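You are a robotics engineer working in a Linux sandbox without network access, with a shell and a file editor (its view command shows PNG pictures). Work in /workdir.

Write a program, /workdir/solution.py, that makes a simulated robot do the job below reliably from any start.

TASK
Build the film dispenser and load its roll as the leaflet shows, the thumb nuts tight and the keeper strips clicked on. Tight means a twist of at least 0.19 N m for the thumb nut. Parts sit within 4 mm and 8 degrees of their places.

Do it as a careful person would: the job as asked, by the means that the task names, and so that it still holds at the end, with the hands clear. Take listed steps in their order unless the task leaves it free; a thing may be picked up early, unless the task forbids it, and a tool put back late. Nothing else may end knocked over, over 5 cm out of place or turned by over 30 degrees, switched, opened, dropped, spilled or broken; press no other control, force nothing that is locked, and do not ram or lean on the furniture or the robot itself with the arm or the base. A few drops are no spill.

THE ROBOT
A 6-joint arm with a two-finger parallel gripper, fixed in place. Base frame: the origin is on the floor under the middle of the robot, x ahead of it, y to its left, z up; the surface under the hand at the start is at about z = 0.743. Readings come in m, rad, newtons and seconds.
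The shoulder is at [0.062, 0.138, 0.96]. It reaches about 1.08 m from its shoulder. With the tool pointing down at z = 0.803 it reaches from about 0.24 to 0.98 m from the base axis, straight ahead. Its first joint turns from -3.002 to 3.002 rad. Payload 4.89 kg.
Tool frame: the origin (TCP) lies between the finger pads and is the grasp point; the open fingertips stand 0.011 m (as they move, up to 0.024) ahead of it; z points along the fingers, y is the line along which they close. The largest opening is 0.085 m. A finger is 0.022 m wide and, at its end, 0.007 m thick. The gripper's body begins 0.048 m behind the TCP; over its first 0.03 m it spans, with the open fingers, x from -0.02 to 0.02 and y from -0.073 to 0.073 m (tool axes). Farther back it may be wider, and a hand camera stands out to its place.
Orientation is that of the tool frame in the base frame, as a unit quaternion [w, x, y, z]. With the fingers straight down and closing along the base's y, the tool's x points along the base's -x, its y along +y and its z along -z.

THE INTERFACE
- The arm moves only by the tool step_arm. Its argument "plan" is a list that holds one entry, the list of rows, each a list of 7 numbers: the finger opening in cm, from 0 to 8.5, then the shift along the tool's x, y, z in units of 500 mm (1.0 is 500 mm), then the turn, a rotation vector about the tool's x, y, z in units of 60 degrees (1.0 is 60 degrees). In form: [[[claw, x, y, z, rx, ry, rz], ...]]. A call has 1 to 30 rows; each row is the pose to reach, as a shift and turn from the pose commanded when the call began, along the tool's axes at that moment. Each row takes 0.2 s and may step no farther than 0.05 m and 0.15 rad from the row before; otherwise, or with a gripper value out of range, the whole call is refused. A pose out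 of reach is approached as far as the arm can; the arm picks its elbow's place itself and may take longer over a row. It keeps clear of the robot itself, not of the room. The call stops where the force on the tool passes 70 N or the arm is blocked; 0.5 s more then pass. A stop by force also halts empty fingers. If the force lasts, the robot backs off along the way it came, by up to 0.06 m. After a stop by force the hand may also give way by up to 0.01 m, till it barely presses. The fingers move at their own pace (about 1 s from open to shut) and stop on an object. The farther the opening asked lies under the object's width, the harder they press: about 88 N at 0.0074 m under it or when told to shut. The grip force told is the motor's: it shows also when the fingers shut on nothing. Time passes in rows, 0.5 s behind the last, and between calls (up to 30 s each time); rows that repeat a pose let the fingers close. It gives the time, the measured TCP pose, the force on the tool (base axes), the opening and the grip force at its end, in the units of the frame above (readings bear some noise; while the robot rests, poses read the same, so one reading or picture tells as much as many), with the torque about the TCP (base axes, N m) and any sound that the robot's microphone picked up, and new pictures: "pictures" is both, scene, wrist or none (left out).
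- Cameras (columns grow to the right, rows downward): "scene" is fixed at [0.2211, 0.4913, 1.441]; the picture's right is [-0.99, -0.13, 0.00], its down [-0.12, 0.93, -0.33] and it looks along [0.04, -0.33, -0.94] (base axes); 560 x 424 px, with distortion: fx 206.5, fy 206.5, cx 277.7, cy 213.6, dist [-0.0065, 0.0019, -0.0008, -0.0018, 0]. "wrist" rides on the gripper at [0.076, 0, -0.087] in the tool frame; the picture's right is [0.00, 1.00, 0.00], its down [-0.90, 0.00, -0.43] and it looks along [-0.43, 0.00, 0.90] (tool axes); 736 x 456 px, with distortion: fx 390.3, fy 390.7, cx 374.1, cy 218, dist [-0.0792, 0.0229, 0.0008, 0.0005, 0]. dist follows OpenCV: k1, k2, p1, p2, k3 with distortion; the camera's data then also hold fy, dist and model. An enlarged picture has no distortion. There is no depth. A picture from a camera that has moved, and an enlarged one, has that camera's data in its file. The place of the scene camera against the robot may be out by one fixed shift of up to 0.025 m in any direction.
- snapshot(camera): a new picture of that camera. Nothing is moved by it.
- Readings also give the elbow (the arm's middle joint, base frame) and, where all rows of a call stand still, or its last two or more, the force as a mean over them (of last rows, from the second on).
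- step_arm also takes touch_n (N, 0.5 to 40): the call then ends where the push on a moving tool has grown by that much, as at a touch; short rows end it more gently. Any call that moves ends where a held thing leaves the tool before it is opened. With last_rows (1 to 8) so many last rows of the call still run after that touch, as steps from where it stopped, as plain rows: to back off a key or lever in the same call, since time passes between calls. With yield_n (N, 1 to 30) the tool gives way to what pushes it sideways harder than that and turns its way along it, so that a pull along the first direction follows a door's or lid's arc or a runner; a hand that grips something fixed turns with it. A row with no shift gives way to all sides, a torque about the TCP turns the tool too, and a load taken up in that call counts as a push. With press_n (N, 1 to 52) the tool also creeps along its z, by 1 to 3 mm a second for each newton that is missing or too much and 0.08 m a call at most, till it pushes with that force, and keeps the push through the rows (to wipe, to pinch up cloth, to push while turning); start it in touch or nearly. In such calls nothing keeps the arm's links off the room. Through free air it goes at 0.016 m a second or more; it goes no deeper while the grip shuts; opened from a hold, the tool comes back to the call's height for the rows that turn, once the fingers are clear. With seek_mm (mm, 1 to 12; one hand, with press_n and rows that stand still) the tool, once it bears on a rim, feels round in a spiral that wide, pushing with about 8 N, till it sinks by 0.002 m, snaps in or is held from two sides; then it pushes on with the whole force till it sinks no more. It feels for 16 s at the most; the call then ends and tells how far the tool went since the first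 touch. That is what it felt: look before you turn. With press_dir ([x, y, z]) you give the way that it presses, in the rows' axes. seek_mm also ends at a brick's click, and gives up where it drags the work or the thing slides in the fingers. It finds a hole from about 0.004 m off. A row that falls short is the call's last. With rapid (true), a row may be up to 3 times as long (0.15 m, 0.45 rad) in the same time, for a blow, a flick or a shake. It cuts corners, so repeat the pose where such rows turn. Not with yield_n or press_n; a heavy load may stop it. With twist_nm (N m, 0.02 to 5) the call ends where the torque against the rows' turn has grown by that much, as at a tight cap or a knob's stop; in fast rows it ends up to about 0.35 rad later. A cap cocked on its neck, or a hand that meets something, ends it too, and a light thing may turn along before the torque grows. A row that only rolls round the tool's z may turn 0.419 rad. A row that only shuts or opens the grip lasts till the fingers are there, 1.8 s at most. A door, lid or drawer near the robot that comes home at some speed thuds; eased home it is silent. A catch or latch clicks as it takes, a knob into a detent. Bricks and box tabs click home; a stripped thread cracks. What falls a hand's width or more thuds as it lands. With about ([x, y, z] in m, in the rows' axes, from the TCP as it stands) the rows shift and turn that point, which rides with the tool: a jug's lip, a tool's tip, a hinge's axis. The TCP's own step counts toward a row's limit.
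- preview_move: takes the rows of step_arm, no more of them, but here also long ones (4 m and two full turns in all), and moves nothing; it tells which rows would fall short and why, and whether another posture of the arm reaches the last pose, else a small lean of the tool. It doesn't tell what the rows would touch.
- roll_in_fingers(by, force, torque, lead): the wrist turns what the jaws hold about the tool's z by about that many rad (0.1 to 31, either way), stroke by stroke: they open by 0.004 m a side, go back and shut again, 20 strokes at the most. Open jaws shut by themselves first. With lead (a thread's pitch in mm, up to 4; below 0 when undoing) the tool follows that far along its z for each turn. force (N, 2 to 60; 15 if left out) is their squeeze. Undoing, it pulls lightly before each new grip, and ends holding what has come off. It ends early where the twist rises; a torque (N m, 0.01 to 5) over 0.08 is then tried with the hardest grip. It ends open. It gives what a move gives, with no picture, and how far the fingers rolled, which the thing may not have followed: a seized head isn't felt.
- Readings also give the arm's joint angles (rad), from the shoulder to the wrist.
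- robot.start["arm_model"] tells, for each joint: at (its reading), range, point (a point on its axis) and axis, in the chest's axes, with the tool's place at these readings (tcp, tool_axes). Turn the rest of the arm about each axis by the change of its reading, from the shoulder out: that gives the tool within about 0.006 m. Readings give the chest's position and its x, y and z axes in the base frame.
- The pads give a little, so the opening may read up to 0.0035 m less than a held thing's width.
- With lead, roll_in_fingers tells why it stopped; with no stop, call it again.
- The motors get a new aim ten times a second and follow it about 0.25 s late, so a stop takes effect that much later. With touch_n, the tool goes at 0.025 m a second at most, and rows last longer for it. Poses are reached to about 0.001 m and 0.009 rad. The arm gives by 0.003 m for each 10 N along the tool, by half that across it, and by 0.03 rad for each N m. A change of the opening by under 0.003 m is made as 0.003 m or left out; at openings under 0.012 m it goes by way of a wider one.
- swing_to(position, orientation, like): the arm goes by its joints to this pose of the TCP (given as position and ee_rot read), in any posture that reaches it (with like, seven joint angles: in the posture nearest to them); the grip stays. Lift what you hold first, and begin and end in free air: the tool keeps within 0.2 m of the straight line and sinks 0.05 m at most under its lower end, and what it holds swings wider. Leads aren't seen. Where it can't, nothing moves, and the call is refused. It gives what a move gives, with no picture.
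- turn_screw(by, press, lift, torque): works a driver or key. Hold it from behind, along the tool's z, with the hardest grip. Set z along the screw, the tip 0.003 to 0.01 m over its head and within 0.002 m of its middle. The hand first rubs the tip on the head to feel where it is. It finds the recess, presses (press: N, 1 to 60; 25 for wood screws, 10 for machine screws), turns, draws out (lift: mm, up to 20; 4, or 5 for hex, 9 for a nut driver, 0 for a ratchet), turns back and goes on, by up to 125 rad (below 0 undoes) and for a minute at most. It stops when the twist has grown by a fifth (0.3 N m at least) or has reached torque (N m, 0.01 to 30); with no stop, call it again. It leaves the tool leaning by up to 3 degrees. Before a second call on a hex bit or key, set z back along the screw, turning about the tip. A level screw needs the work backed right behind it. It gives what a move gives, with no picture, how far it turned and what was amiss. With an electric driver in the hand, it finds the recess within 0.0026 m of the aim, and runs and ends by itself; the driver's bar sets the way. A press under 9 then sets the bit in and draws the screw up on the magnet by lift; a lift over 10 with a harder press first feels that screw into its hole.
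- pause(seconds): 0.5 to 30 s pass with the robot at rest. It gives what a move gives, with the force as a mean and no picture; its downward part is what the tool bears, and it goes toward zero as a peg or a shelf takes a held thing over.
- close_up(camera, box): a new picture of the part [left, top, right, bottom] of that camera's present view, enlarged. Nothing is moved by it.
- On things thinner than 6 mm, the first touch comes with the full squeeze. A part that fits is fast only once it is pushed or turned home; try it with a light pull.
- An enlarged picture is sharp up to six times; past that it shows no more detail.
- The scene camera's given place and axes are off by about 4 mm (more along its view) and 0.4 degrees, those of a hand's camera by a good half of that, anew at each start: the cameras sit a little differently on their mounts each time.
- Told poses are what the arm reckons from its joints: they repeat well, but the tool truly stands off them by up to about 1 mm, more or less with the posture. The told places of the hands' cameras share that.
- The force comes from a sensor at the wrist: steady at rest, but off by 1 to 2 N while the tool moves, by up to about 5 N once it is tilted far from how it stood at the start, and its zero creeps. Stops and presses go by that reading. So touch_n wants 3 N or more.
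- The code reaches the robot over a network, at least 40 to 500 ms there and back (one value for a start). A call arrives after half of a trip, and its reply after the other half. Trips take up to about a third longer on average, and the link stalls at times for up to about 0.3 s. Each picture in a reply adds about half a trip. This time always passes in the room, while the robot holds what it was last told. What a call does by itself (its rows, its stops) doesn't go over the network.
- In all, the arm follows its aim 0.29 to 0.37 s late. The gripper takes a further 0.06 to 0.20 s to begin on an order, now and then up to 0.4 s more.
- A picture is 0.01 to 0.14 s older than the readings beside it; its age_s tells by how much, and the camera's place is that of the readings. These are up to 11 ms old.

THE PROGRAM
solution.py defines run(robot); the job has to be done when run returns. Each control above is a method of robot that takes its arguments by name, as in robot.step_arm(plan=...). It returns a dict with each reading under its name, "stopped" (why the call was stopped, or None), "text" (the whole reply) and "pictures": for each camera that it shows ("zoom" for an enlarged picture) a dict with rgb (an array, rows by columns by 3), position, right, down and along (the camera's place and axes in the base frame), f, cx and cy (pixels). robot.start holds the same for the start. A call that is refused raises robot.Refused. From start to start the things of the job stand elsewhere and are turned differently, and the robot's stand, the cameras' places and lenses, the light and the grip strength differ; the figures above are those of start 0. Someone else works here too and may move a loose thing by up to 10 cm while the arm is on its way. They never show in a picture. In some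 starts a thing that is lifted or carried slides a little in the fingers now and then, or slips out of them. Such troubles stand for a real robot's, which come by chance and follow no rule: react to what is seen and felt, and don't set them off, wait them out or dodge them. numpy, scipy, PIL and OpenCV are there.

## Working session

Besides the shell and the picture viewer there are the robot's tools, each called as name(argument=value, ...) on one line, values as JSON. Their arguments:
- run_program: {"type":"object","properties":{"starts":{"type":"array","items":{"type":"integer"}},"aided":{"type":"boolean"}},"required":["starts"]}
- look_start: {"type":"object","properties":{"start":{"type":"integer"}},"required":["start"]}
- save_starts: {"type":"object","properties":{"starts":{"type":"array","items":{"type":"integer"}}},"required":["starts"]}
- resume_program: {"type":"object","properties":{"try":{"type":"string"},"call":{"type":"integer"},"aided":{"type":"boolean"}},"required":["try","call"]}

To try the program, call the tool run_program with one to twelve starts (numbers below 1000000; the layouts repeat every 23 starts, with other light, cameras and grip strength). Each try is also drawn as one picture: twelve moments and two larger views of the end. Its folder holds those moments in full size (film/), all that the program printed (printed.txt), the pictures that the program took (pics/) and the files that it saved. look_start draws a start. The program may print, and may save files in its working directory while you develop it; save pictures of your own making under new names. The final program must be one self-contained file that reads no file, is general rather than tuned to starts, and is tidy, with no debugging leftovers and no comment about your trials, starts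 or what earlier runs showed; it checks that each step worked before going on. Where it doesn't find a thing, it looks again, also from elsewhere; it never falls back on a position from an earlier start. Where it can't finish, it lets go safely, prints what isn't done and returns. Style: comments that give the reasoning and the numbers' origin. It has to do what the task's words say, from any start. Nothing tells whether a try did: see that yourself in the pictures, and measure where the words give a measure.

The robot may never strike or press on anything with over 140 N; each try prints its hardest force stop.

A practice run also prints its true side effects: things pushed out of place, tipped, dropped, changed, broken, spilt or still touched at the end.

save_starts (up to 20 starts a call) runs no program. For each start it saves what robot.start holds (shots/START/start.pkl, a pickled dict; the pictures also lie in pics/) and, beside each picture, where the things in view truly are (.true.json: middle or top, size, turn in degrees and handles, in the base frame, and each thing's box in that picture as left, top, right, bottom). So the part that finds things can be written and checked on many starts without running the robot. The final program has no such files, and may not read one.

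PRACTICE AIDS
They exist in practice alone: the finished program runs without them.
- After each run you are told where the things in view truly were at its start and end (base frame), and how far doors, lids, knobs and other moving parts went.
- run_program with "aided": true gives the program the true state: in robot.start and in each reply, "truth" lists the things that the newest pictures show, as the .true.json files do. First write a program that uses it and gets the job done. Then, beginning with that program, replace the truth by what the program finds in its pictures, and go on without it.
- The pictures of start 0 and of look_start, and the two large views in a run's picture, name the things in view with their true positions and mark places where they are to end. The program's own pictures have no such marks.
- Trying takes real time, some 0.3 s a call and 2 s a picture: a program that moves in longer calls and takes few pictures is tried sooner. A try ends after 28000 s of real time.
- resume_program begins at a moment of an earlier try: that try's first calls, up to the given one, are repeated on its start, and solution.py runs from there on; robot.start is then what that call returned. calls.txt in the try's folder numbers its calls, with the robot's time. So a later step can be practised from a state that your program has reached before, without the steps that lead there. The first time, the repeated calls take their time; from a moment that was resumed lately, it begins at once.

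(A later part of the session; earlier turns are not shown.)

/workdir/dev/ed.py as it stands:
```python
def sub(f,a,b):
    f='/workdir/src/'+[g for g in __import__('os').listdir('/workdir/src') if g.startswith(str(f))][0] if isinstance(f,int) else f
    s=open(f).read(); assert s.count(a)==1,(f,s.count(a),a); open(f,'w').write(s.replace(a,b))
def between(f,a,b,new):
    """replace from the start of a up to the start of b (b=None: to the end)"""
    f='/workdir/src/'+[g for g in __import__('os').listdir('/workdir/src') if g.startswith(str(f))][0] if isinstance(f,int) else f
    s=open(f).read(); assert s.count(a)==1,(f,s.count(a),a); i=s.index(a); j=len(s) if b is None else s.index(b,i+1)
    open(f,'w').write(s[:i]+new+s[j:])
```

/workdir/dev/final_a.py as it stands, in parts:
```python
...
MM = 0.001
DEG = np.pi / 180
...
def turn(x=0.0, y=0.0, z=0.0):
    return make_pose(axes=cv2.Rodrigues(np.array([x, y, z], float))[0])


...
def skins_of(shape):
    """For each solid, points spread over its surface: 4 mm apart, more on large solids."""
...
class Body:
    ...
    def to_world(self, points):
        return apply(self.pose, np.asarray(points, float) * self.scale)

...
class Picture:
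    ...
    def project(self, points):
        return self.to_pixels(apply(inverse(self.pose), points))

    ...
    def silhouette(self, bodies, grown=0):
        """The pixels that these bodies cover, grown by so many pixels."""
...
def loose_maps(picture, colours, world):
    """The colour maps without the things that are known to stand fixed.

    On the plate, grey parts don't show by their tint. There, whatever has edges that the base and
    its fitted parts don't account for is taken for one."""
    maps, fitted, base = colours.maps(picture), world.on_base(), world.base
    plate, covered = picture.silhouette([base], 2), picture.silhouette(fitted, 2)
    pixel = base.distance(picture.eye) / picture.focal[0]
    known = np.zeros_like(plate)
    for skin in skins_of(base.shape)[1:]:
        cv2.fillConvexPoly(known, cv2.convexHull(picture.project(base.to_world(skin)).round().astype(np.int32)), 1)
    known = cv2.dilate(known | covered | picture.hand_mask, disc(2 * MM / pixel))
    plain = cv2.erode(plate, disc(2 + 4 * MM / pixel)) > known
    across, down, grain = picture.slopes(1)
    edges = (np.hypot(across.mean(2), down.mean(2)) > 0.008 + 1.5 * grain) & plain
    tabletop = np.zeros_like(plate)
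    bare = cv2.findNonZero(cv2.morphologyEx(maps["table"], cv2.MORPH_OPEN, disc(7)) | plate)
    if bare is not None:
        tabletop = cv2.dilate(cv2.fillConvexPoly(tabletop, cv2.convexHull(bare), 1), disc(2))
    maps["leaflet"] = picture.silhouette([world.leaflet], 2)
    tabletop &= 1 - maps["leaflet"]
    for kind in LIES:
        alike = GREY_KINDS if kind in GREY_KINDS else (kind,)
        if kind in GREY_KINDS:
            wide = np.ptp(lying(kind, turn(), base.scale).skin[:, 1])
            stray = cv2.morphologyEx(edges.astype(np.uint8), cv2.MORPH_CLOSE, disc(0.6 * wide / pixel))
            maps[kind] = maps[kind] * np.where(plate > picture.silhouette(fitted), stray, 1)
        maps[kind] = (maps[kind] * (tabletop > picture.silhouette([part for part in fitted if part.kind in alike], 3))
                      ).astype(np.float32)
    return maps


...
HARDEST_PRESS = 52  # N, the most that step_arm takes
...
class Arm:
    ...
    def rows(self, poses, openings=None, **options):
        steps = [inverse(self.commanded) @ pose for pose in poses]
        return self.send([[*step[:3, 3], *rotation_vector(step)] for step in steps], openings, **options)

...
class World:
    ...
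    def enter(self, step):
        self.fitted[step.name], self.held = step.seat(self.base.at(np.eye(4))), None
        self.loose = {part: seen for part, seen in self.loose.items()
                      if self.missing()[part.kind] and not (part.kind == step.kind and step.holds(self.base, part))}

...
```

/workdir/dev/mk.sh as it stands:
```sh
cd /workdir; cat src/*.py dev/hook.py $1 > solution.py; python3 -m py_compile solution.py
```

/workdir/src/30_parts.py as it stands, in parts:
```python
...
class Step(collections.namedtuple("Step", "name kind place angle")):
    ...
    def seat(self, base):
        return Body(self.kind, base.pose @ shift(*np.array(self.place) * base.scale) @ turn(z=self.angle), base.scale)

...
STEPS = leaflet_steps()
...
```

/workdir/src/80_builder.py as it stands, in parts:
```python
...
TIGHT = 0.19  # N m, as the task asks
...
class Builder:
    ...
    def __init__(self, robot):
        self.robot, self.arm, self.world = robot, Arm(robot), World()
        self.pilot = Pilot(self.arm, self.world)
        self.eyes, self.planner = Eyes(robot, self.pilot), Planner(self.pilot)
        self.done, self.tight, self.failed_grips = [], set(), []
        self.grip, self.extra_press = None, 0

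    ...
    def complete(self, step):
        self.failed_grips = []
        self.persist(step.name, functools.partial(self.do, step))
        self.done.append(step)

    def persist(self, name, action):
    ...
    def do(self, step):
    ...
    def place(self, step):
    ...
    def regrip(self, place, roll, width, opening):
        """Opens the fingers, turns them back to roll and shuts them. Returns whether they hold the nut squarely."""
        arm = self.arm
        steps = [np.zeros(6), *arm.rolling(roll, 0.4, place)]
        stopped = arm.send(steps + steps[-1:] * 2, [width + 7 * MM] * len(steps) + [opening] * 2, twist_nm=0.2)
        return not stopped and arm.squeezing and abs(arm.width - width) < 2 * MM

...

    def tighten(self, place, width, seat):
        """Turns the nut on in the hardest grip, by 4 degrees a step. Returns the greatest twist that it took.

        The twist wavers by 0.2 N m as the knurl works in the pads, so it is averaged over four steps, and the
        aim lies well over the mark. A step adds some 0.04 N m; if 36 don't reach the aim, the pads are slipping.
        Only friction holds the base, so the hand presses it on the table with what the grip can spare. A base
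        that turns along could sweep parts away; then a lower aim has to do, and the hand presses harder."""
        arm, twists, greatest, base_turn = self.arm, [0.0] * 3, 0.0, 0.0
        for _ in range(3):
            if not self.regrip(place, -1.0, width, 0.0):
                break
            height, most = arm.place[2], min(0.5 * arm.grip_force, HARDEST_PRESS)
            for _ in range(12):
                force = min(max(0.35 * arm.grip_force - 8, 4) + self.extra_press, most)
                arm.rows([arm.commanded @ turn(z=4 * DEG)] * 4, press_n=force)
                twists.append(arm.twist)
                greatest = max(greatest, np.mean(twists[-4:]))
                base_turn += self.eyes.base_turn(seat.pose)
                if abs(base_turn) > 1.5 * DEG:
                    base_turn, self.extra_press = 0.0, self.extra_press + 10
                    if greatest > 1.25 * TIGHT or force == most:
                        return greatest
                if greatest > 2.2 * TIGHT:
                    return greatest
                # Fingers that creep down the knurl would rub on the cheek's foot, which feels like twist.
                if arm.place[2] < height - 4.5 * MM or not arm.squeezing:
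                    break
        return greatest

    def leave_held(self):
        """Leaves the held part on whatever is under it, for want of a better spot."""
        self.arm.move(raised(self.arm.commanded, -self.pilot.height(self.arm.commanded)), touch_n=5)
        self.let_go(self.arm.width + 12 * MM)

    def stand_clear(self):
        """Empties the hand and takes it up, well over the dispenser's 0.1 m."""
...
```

```bash
cd /workdir; python3 - <<'P'
exec(open('dev/ed.py').read())
between(80,'''    def tighten(self''','''    def leave_held''','''    def turn_on(self, angle):
        """Turns the gripped nut on, slowly, and returns the twist that it then takes.

        Only friction holds the base, so the hand presses it on the table: with what the grip can spare or,
        once the base has turned along, with all that the grip bears."""
        arm = self.arm
        force = 0.5 * arm.grip_force if self.base_slides else 0.35 * arm.grip_force - 8
        arm.rows([arm.commanded @ turn(z=part) for part in np.linspace(0, angle, 5)],
                 press_n=float(np.clip(force, 4, HARDEST_PRESS)))
        return arm.twist

    def tighten(self, place, width, seat):
        """Turns the nut on in the hardest grip, by 4 degrees a step. Returns the greatest twist that it took.

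        The twist wavers by 0.2 N m as the knurl works in the pads, so it is averaged over four steps, and the
        aim lies well over the mark. A step adds some 0.04 N m; if 36 don't reach the aim, the pads are slipping."""
        def greatest():
            return np.convolve(twists, np.full(4, 0.25)).max()

        arm, twists, base_turn = self.arm, [0.0], 0.0
        for _ in range(3):
            if not self.regrip(place, -1.0, width, 0.0):
                break
            height = arm.place[2]
            for _ in range(12):
                twists.append(self.turn_on(4 * DEG))
                base_turn += self.eyes.base_turn(seat.pose)
                if abs(base_turn) > 2 * DEG:
                    # A turning base could sweep parts away, so small steps and a lower aim have to do.
                    self.base_slides, last = True, len(twists) + 6
                    while greatest() < 1.5 * TIGHT and len(twists) < last:
                        twists.append(self.turn_on(DEG))
                        self.eyes.base_turn(seat.pose)
                    return greatest()
                if greatest() > 2.2 * TIGHT:
                    return greatest()
                # Fingers that creep down the knurl would rub on the cheek's foot, which feels like twist.
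                if arm.place[2] < height - 4.5 * MM or not arm.squeezing:
                    break
        return greatest()

''')
sub(80,"self.grip, self.extra_press = None, 0","self.grip, self.base_slides = None, False")
sub(45,'''    known = np.zeros_like(plate)
    for skin in skins_of(base.shape)[1:]:
        cv2.fillConvexPoly(known, cv2.convexHull(picture.project(base.to_world(skin)).round().astype(np.int32)), 1)
    known = cv2.dilate(known | covered''','''    bosses = np.zeros_like(plate)
    for skin in skins_of(base.shape)[1:]:
        cv2.fillConvexPoly(bosses, cv2.convexHull(picture.project(base.to_world(skin)).round().astype(np.int32)), 1)
    known = cv2.dilate(bosses | covered''')
sub(45,"np.where(plate > picture.silhouette(fitted), stray, 1)","np.where(plate > (picture.silhouette(fitted) | bosses), stray, 1)")
P
grep -n "extra_press" src/*.py; sed -n 36,50p src/30_parts.py
cat > dev/resume5.py <<'P'

def _run(robot):
    robot.start["pictures"]=robot.snapshot(camera="wrist")["pictures"]
    B=Builder(robot); B.persist("looking",B.eyes.set_up)
    for s in STEPS[:5]: B.world.enter(s)
    B.complete(STEPS[5]); B.stand_clear()
P
sh dev/mk.sh dev/resume5.py
```

```text
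def base_shape():
    shape, x, y = Shape(), BASE.half_length, BASE.half_width
    shape.box((-x, -y, BASE.underside), (x, y, BASE.top))
    shape.frame(-x, x, -y, y, BASE.top)
    shape.frame(-x, x, -y, y, BASE.underside)
    for foot in stud_places():
        shape.tube(foot, 2, BASE.stud_radius, BASE.stud_top - BASE.top - 1)
        shape.ring((*foot[:2], BASE.stud_top), 2, BASE.stud_radius - 1)
    shape.tube((0, BASE.socket_y, BASE.top), 2, BASE.socket_radius, BASE.socket_top - BASE.top, BASE.socket_bore)
    shape.ring((0, BASE.socket_y, BASE.socket_top), 2, BASE.socket_radius)
    return shape


def cheek_shape():
```

resume_program(try="061_start413", call=610, aided=true)

```text
start 413: the program ran to its end; ended at 1725 s after 322 calls; force stops 0; side effects: none; picture: runs/063_start413/film.png
truly, at the start (base frame, m): dispenser base middle [0.62, 0.316, 0.753], turned -55.0 degrees; side cheek middle [0.434, 0.494, 0.76], turned 134.0 degrees; side cheek middle [0.453, 0.684, 0.76], turned -26.0 degrees; cradle roller middle [0.657, 0.017, 0.749], turned -39.0 degrees; guide bar middle [0.748, 0.024, 0.755], turned -43.0 degrees; cradle roller middle [0.864, 0.149, 0.76], turned -43.0 degrees; guide bar middle [0.783, 0.061, 0.755], turned -43.0 degrees; narrow film roll middle [0.944, 0.243, 0.764], turned -120.0 degrees; dish post middle [0.353, 0.385, 0.756], turned 161.0 degrees; cup dish middle [0.198, 0.534, 0.75], turned -119.0 degrees; thumb nut middle [0.248, 0.448, 0.747], turned -113.0 degrees; thumb nut middle [0.314, 0.438, 0.747], turned -170.0 degrees; thumb nut middle [0.281, 0.728, 0.747], turned -122.0 degrees; thumb nut middle [0.364, 0.598, 0.747], turned -167.0 degrees; keeper strip middle [0.396, 0.268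, 0.744], turned 46.0 degrees; keeper strip middle [0.584, 0.119, 0.744], turned 44.0 degrees
truly, at the end (base frame, m): dispenser base middle [0.621, 0.316, 0.753], turned -55.0 degrees; side cheek middle [0.585, 0.434, 0.771], turned 125.0 degrees; side cheek middle [0.72, 0.241, 0.771], turned -55.0 degrees; cradle roller middle [0.657, 0.017, 0.749], turned -39.0 degrees; guide bar middle [0.748, 0.024, 0.755], turned -43.0 degrees; cradle roller middle [0.864, 0.149, 0.76], turned -43.0 degrees; guide bar middle [0.783, 0.061, 0.755], turned -43.0 degrees; narrow film roll middle [0.944, 0.243, 0.764], turned -120.0 degrees; dish post middle [0.353, 0.385, 0.756], turned 161.0 degrees; cup dish middle [0.198, 0.534, 0.75], turned -119.0 degrees; thumb nut middle [0.755, 0.249, 0.762], turned 29.0 degrees; thumb nut middle [0.604, 0.466, 0.762], turned 10.0 degrees; thumb nut middle [0.549, 0.427, 0.762], turned 46.0 degrees; thumb nut middle [0.701, 0.21, 0.762], turned 122.0 degrees; keeper strip middle [0.396, 0.268, 0.744], turned 46.0 degrees; keeper strip middle [0.584, 0.119, 0.744], turned 44.0 degrees
looking: the base was not found
front right nut: the nut slipped out of the fingers
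front right nut: tightened to 0.40 N m
calls 322 clock 1724.8 wall 1560 cpu 69
```

```bash
cd /workdir && cat dev/final.sh dev/mk.sh && cat dev/nutsonly.py && grep -n "def " src/80_builder.py | head -120
```

```text
cd /workdir; cat src/*.py > solution.py; python3 -m py_compile solution.py
awk 'length>120{print FILENAME": "FNR": "length}' src/*.py
python3 - <<'Q'
import ast,re,collections,builtins
s=open('/workdir/solution.py').read(); t=ast.parse(s)
words=collections.Counter(re.findall(r'[A-Za-z_]\w*',s))
defined=set()
for n in ast.walk(t):
    if isinstance(n,(ast.FunctionDef,ast.ClassDef)):
        defined.add(n.name)
        if words[n.name]<2: print('unused',n.name)
    if isinstance(n,ast.FunctionDef):
        st={x.id for x in ast.walk(n) if isinstance(x,ast.Name) and isinstance(x.ctx,ast.Store)}|{a.arg for a in n.args.args}
        ld={x.id for x in ast.walk(n) if isinstance(x,ast.Name) and isinstance(x.ctx,ast.Load)}
        for v in st-ld-{'_','self'}: print('unused local',n.name,v)
    if isinstance(n,ast.Name) and isinstance(n.ctx,ast.Store):
        defined.add(n.id)
        if words[n.id]<2: print('unused name',n.id)
    if isinstance(n,ast.arg): defined.add(n.arg)
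    if isinstance(n,ast.alias):
        defined.add(n.asname or n.name)
        if words[n.asname or n.name]<2: print('unused import',n.name)
print('undefined',{n.id for n in ast.walk(t) if isinstance(n,ast.Name)}-defined-set(dir(builtins)))
print(len(s.splitlines()),'lines;',re.findall(r'truth|\bopen\(|pickle|imwrite|imread|TODO|[Ss]tart \d+',s))
Q
cd /workdir; cat src/*.py dev/hook.py $1 > solution.py; python3 -m py_compile solution.py
_complete=Builder.complete
def _c(s,step):
    if step.kind=='roller': raise Setback('nuts only')
    _complete(s,step)
Builder.complete=_c
12:    def __init__(self, robot):
19:    def build(self):
32:    def complete(self, step):
37:    def persist(self, name, action):
50:    def do(self, step):
64:    def bring(self, step):
86:    def choose(self, step):
99:    def drag(self, part, step, cost):
113:    def pick(self, grip):
135:    def let_go(self, opening):
141:    def lower(self, goal):
149:    def set_down(self):
166:    def line_up(self, step):
190:    def place(self, step):
205:    def press(self, force, way=(), **options):
211:    def seat(self, step, goal, short):
228:    def screw_down(self, step):
246:    def regrip(self, place, roll, width, opening):
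253:    def spin_down(self, place, width):
266:    def turn_on(self, angle):
277:    def tighten(self, place, width, seat):
282:        def greatest():
307:    def leave_held(self):
312:    def stand_clear(self):
322:def run(robot):
```

```bash
cd /workdir && cat src/80_builder.py
```

```text
# --------------------------------------------------------------------------
# Building.
# --------------------------------------------------------------------------

TIGHT = 0.19  # N m, as the task asks
STROKE = 5.2  # rad that a nut is turned in one grip, most of the last joint's range


class Builder:
    ATTEMPTS = 10

    def __init__(self, robot):
        self.robot, self.arm, self.world = robot, Arm(robot), World()
        self.pilot = Pilot(self.arm, self.world)
        self.eyes, self.planner = Eyes(robot, self.pilot), Planner(self.pilot)
        self.done, self.tight, self.failed_grips = [], set(), []
        self.grip, self.base_slides = None, False

    def build(self):
        self.persist("looking round", self.eyes.set_up)
        # Later work may disturb earlier work, so it is checked before the keepers lock it in, and at the end.
        locking = [step.kind for step in STEPS].index("keeper")
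        for stage in (STEPS[:locking], STEPS[locking:]):
            for step in stage:
                self.complete(step)
            pictures = self.persist("checking", lambda: list(self.eyes.views_along_slots(self.world.base.middle, 0.38)))
            for step in stage:
                if {self.eyes.sees_fitted(step, picture) for picture in pictures} - {None} == {False}:
                    self.done.remove(step)
                    self.complete(step)

    def complete(self, step):
        self.failed_grips = []
        self.persist(step.name, functools.partial(self.do, step))
        self.done.append(step)

    def persist(self, name, action):
        lost = None
        for _ in range(self.ATTEMPTS):
            try:
                if lost:
                    part, lost = lost, None
                    self.eyes.search(part.kind, part.middle)
                return action()
            except (Setback, self.robot.Refused) as setback:
                print(f"{name}: {setback}")
                lost = setback.part if isinstance(setback, Lost) else None
        raise Setback(f"{name}: giving up")

    def do(self, step):
        world = self.world
        if step.name not in world.fitted:
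            self.bring(step)
        if step.kind == "nut" and step not in self.tight and self.screw_down(step):
            self.tight.add(step)
        pictures = self.eyes.views_along_slots(step.seat(world.base).middle, 0.33 if step.kind in RODS else 0.26)
        if not any(self.eyes.sees_fitted(step, picture) for picture in pictures):
            self.tight.discard(step)
            world.add(world.fitted.pop(step.name).moved(world.base.pose), 1.0)
            raise Setback("it doesn't seem to be in its place")
        if step.kind == "nut" and step not in self.tight:
            raise Setback("it didn't get tight")

    def bring(self, step):
        """Gets a part into the step's seat, setting it down on the way if it needs another grip."""
        world = self.world
        for _ in range(5):
            if world.held:
                self.set_down()
            part = self.eyes.inspect(self.choose(step))
            # A keeper counts only once its click has been heard.
            if step.holds(world.base, part) and step.kind != "keeper":
                return world.enter(step)
            grip = self.planner.grip(part, step, self.failed_grips)
            if (self.failed_grips or not grip) and self.drag(part, step, grip.cost if grip else HOPELESS):
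                continue
            if not grip:
                raise Setback(f"the {part.kind} can't be got at")
            self.pick(grip)
            if grip.fits:
                return self.place(step)
        raise Setback("no grip was found to fit it in")

    # ---- Taking and leaving parts ----

    def choose(self, step):
        """The part to take: one that has fallen on the base and is in the way, or else the easiest."""
        world = self.world
        if not world.likeliest(step.kind):
            self.eyes.search(step.kind, world.base.place)
        parts = world.likeliest(step.kind)
        if not parts:
            self.eyes.false_leads.clear()
            raise Setback(f"no {step.kind} was found")
        parts = [part for part in parts if world.over_plate(part.middle)] or parts
        grips = [grip for part in parts if (grip := self.planner.grip(part, step, self.failed_grips))]
        return min(grips, key=lambda grip: grip.cost).part if grips else parts[0]

    def drag(self, part, step, cost):
        """Drags a cramped part into the open if that makes for a cheaper grip. Returns whether it did."""
        arm, world = self.arm, self.world
        del world.loose[part]
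        start, motion = self.planner.dragging(part, step, cost)
        world.add(part if start is None else part.moved(motion), 0.9)
        if start is None:
            return False
        self.pilot.travel(raised(start, 20 * MM), 0.0)
        self.lower(start)
        self.press(8, arm.way(arm.commanded, motion @ arm.commanded, 0.015))
        arm.move(raised(arm.commanded, 45 * MM), speed=0.08)
        return True

    def pick(self, grip):
        arm, world, pilot, part, self.grip = self.arm, self.world, self.pilot, grip.part, grip
        pilot.travel(drawn_back(grip.pose, 40 * MM), grip.opening)
        seen = self.eyes.last_look(part)
        goal = seen.pose @ inverse(part.pose) @ grip.pose
        self.failed_grips.append(goal)
        arm.settle(drawn_back(goal, 30 * MM))
        arm.tare()
        if arm.move(goal, touch_n=6) and length(arm.place - goal[:3, 3]) > 2 * MM:
            arm.move(drawn_back(goal, 40 * MM), speed=0.1)
            raise Setback("the fingers met something")
        arm.settle(goal)
        arm.set_opening(grip.width - HANDLING[part.kind].squeeze * MM)
        # The pads give, so the opening may read up to 3.5 mm less than the part's width.
        if not (arm.squeezing and max(grip.width - 4.5 * MM, MM) < arm.width < grip.width + 2.5 * MM):
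            self.let_go(grip.opening)
            raise Setback(f"the fingers didn't get the {part.kind}")
        del world.loose[part]
        world.held, arm.held_width = in_hand(seen, goal), arm.width
        pilot.leg(drawn_back(goal, 22 * MM), speed=0.06)
        self.failed_grips = []

    def let_go(self, opening):
        arm = self.arm
        self.world.held = None
        arm.set_opening(opening)
        arm.move(drawn_back(arm.commanded, 45 * MM), speed=0.08, rest=1)

    def lower(self, goal):
        """Lowers the held part till it rests on something. Returns how far above goal that is."""
        arm = self.arm
        arm.tare()
        arm.move(raised(arm.commanded, goal[2, 3] - arm.place[2] - 6 * MM), speed=0.014, touch_n=4.5)
        self.pilot.check_hold()
        return arm.place[2] - goal[2, 3]

    def set_down(self):
        """Puts the held part on the table, to be taken anew."""
        arm, world = self.arm, self.world
        goal = self.planner.setting_down(arm.width)
        self.pilot.travel(raised(goal, 25 * MM))
        self.lower(goal)
        world.add(world.held.moved(goal), 0.9)
        opening = arm.width + 12 * MM
        if abs(goal[2, 1]) > 0.6:
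            # The part stands on an edge between slanted pads. Loosened and drawn off level, they tip it over.
            world.held, opening = None, arm.width + 2 * MM
            arm.set_opening(opening)
            arm.move(shift(*-25 * MM * unit(goal[:2, 2])) @ arm.commanded, speed=0.03)
        self.let_go(opening)

    # ---- Fitting parts ----

    def line_up(self, step):
        """Holds the part over its seat and measures both in one picture, so that the camera's errors cancel.

        Returns the tool's pose with the part seated, and the opening for letting go."""
        arm, world, eyes = self.arm, self.world, self.eyes
        above = HANDLING[step.kind].rim * world.base.scale + 15 * MM
        measured, seat = False, step.seat(world.base)
        for _ in range(6):
            placing = self.planner.placing(step, world.held, self.grip.width, arm.roll_of(arm.pose) if measured else 0)
            if not placing:
                raise Setback("it can't be fitted in this grip")
            goal = seat.pose @ placing[0]
            change = inverse(arm.pose) @ raised(goal, above)
            if measured and length(change[:3, 3]) < 4 * MM and length(rotation_vector(change)) < 0.04:
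                return goal, placing[1]
            self.pilot.travel(raised(goal, above))
            picture = eyes.look()
            held = eyes.locate_held(picture)
            measured = eyes.locate_base(picture, [held])
            if not measured:
                eyes.find_base_again()
            seat = eyes.locate_seat(step, picture, held) if measured else step.seat(world.base)
        raise Setback("it could not be lined up")

    def place(self, step):
        arm, world, how = self.arm, self.world, HANDLING[step.kind]
        scale = world.base.scale
        for _ in range(3):
            goal, opening = self.line_up(step)
            arm.settle(raised(goal, how.rim * scale + 4 * MM))
            arm.sounds.clear()
            short = self.lower(goal)
            if self.seat(step, goal, short):
                world.enter(step)
                self.let_go(opening)
                return
            self.pilot.leg(raised(goal, how.rim * scale + 15 * MM), speed=0.05)
        raise Setback("it didn't go into its place")

    def press(self, force, way=(), **options):
        """Presses straight down, and goes this way while pressing."""
        arm = self.arm
        arm.rows([arm.commanded] * 4 + list(way), press_n=force, press_dir=(-arm.commanded[2, :3]).tolist(), **options)
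        self.pilot.check_hold()

    def seat(self, step, goal, short):
        """Brings a part home from where it has touched down. Returns whether it went in."""
        arm, how, scale = self.arm, HANDLING[step.kind], self.world.base.scale
        if step.kind == "keeper":
            for force in (12, 26, 40, HARDEST_PRESS):
                self.press(force)
                if any("snap" in sound for sound in arm.sounds):
                    return True
            return False
        # A rod droops in the fingers, so its far end touches down early; on a slot's rim it stops 13 mm short.
        found = 8 * MM if step.kind in RODS else how.rest * scale + min(6 * MM, 0.55 * (how.rim - how.rest) * scale)
        if short > found:
            self.press(8, seek_mm=3)
        if step.kind in ("post", "dish"):
            self.press(14)
        return arm.place[2] - goal[2, 3] < found

    def screw_down(self, step):
        """Screws a nut home. Returns whether it ends tight and right down on its cheek."""
        arm, seat = self.arm, step.seat(self.world.base)
        width, top = 2 * NUT.radius * seat.scale, seat.to_world((0, 0, NUT.top))
        # At this height the fingers hold the knurl all the way down.
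        pose = arm.pose_with(seat.place + (8 * seat.scale + fingertip(width)) * UP, -UP, -STROKE / 2)
        self.pilot.travel(raised(pose, 30 * MM), width + 9 * MM)
        arm.tare()
        twist = 0.0
        if not arm.move(pose, touch_n=6):
            arm.settle(pose)
            place = arm.commanded[:3, 3]
            if self.spin_down(place, width):
                twist = self.tighten(place, width, seat)
                print(f"{step.name}: tightened to {twist:.2f} N m")
        self.let_go(width + 9 * MM)
        return twist > TIGHT and self.eyes.feel(top)[2] < top[2] + 2.5 * MM

    def regrip(self, place, roll, width, opening):
        """Opens the fingers, turns them back to roll and shuts them. Returns whether they hold the nut squarely."""
        arm = self.arm
        steps = [np.zeros(6), *arm.rolling(roll, 0.4, place)]
        stopped = arm.send(steps + steps[-1:] * 2, [width + 7 * MM] * len(steps) + [opening] * 2, twist_nm=0.2)
        return not stopped and arm.squeezing and abs(arm.width - width) < 2 * MM

    def spin_down(self, place, width):
        """Spins the nut down in a light grip, which slips before it could strip the thread.

        A light press meanwhile makes the thread take. Returns whether every grip found the nut."""
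        arm = self.arm
        # The thread takes about 8 strokes; after 11, the nut must be slipping in the fingers.
        for _ in range(11):
            if not self.regrip(place, -STROKE / 2, width, width - 3 * MM):
                return False
            if arm.send(arm.rolling(STROKE / 2, 0.25, arm.commanded[:3, 3]), twist_nm=0.12, press_n=6):
                break
        return True

    def turn_on(self, angle):
        """Turns the gripped nut on, slowly, and returns the twist that it then takes.

        Only friction holds the base, so the hand presses it on the table: with what the grip can spare or,
        once the base has turned along, with all that the grip bears."""
        arm = self.arm
        force = 0.5 * arm.grip_force if self.base_slides else 0.35 * arm.grip_force - 8
        arm.rows([arm.commanded @ turn(z=part) for part in np.linspace(0, angle, 5)],
                 press_n=float(np.clip(force, 4, HARDEST_PRESS)))
        return arm.twist

    def tighten(self, place, width, seat):
        """Turns the nut on in the hardest grip, by 4 degrees a step. Returns the greatest twist that it took.

        The twist wavers by 0.2 N m as the knurl works in the pads, so it is averaged over four steps, and the
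        aim lies well over the mark. A step adds some 0.04 N m; if 36 don't reach the aim, the pads are slipping."""
        def greatest():
            return np.convolve(twists, np.full(4, 0.25)).max()

        arm, twists, base_turn = self.arm, [0.0], 0.0
        for _ in range(3):
            if not self.regrip(place, -1.0, width, 0.0):
                break
            height = arm.place[2]
            for _ in range(12):
                twists.append(self.turn_on(4 * DEG))
                base_turn += self.eyes.base_turn(seat.pose)
                if abs(base_turn) > 2 * DEG:
                    # A turning base could sweep parts away, so small steps and a lower aim have to do.
                    self.base_slides, last = True, len(twists) + 6
                    while greatest() < 1.5 * TIGHT and len(twists) < last:
                        twists.append(self.turn_on(DEG))
                        self.eyes.base_turn(seat.pose)
                    return greatest()
                if greatest() > 2.2 * TIGHT:
                    return greatest()
                # Fingers that creep down the knurl would rub on the cheek's foot, which feels like twist.
                if arm.place[2] < height - 4.5 * MM or not arm.squeezing:
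                    break
        return greatest()

    def leave_held(self):
        """Leaves the held part on whatever is under it, for want of a better spot."""
        self.arm.move(raised(self.arm.commanded, -self.pilot.height(self.arm.commanded)), touch_n=5)
        self.let_go(self.arm.width + 12 * MM)

    def stand_clear(self):
        """Empties the hand and takes it up, well over the dispenser's 0.1 m."""
        arm, pilot = self.arm, self.pilot
        for empty_hand in (self.set_down, self.leave_held):
            if self.world.held:
                with contextlib.suppress(Setback, self.robot.Refused):
                    empty_hand()
        arm.move(pilot.at_height(arm.commanded, max(pilot.height(arm.commanded), 0.16)), speed=0.12)


def run(robot):
    builder = Builder(robot)
    try:
        builder.build()
    except Setback as setback:
        print(setback)
    finally:
        left = [step.name for step in STEPS if step not in builder.done]
        print("Not done: " + ", ".join(left) if left else "The dispenser is built and loaded.")
        builder.stand_clear()
```

```bash
cd /workdir && sh dev/mk.sh dev/nutsonly.py; cat dev/m10.py; echo ------; cat dev/m11.py; echo -----; cat dev/m9.py
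```

```text
import sys; sys.path.insert(0,'dev')
from m8 import *
last=None
for run,s in seqs(sys.argv[1:]):
    y=-np.unwrap(s[:,1],period=360)
    print(run[-3:],'g%.0f p%.0f-%.0f'%(s[0,3],s[0,4],s[-1,4]),'yaw %.0f +%.0f dz%.1f:'%(s[0,1],y[-1]-y[0],s[0,2]-s[-1,2]),' '.join('%d'%round(100*v) for v in s[:,0]))
------
# per nut: steps, best 4-mean, peak
import re,glob,sys,numpy as np
for f in sorted(sum([glob.glob(g+'/log.txt') for g in sys.argv[1:]],[])):
    seq=[];out=[]
    for l in re.sub(r'np\.\w+64\(([\d.]+)\)',r'\1',open(f).read()).splitlines():
        m=re.search(r"step_arm \{'press_n': ([\d.]+)\} .*Mz (\S+) w (\S+) (\S+)",l)
        if m: last=m
        if 'fit base_turn' in l: seq.append(float(last[2]))
        if ' feel ' in l and seq:
            out.append('n%d g%.0f m%.0f p%.0f f%s'%(len(seq),float(last[4]),100*np.convolve(seq,np.ones(4)/4).max(),100*max(seq),l.split()[-1])); seq=[]
    print(f.split('/')[1],' | '.join(out), 'CRACK' if 'crack' in open(f).read() else '')
-----
# base turning while tightening
import re,glob,sys,numpy as np
for f in sorted(sum([glob.glob(g+'/log.txt') for g in sys.argv[1:]],[])):
    seq=[]
    for l in re.sub(r'np\.\w+64\(([\d.]+)\)',r'\1',open(f).read()).splitlines():
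        m=re.search(r"step_arm \{'press_n': ([\d.]+)\} \[\s*\S+\s+\S+\s+([\d.]+)\s*\].*Mz (\S+) w (\S+)",l)
        if m and float(m[4])>0.019 and float(m[1]) not in (8,14,6): seq.append([float(m[1]),float(m[3]),0])
        elif 'base_turn' in l and seq: seq[-1][2]=0.0573*float(re.search(r"n \d+ \[(.*?)\]",l)[1].split()[-1])
        elif seq and 'fit' not in l:
            if abs(sum(s[2] for s in seq))>1.5: print(f.split('/')[1],' '.join('%.0f:%d/%.1f'%(a,100*b,c) for a,b,c in seq[-12:]))
            seq=[]
```

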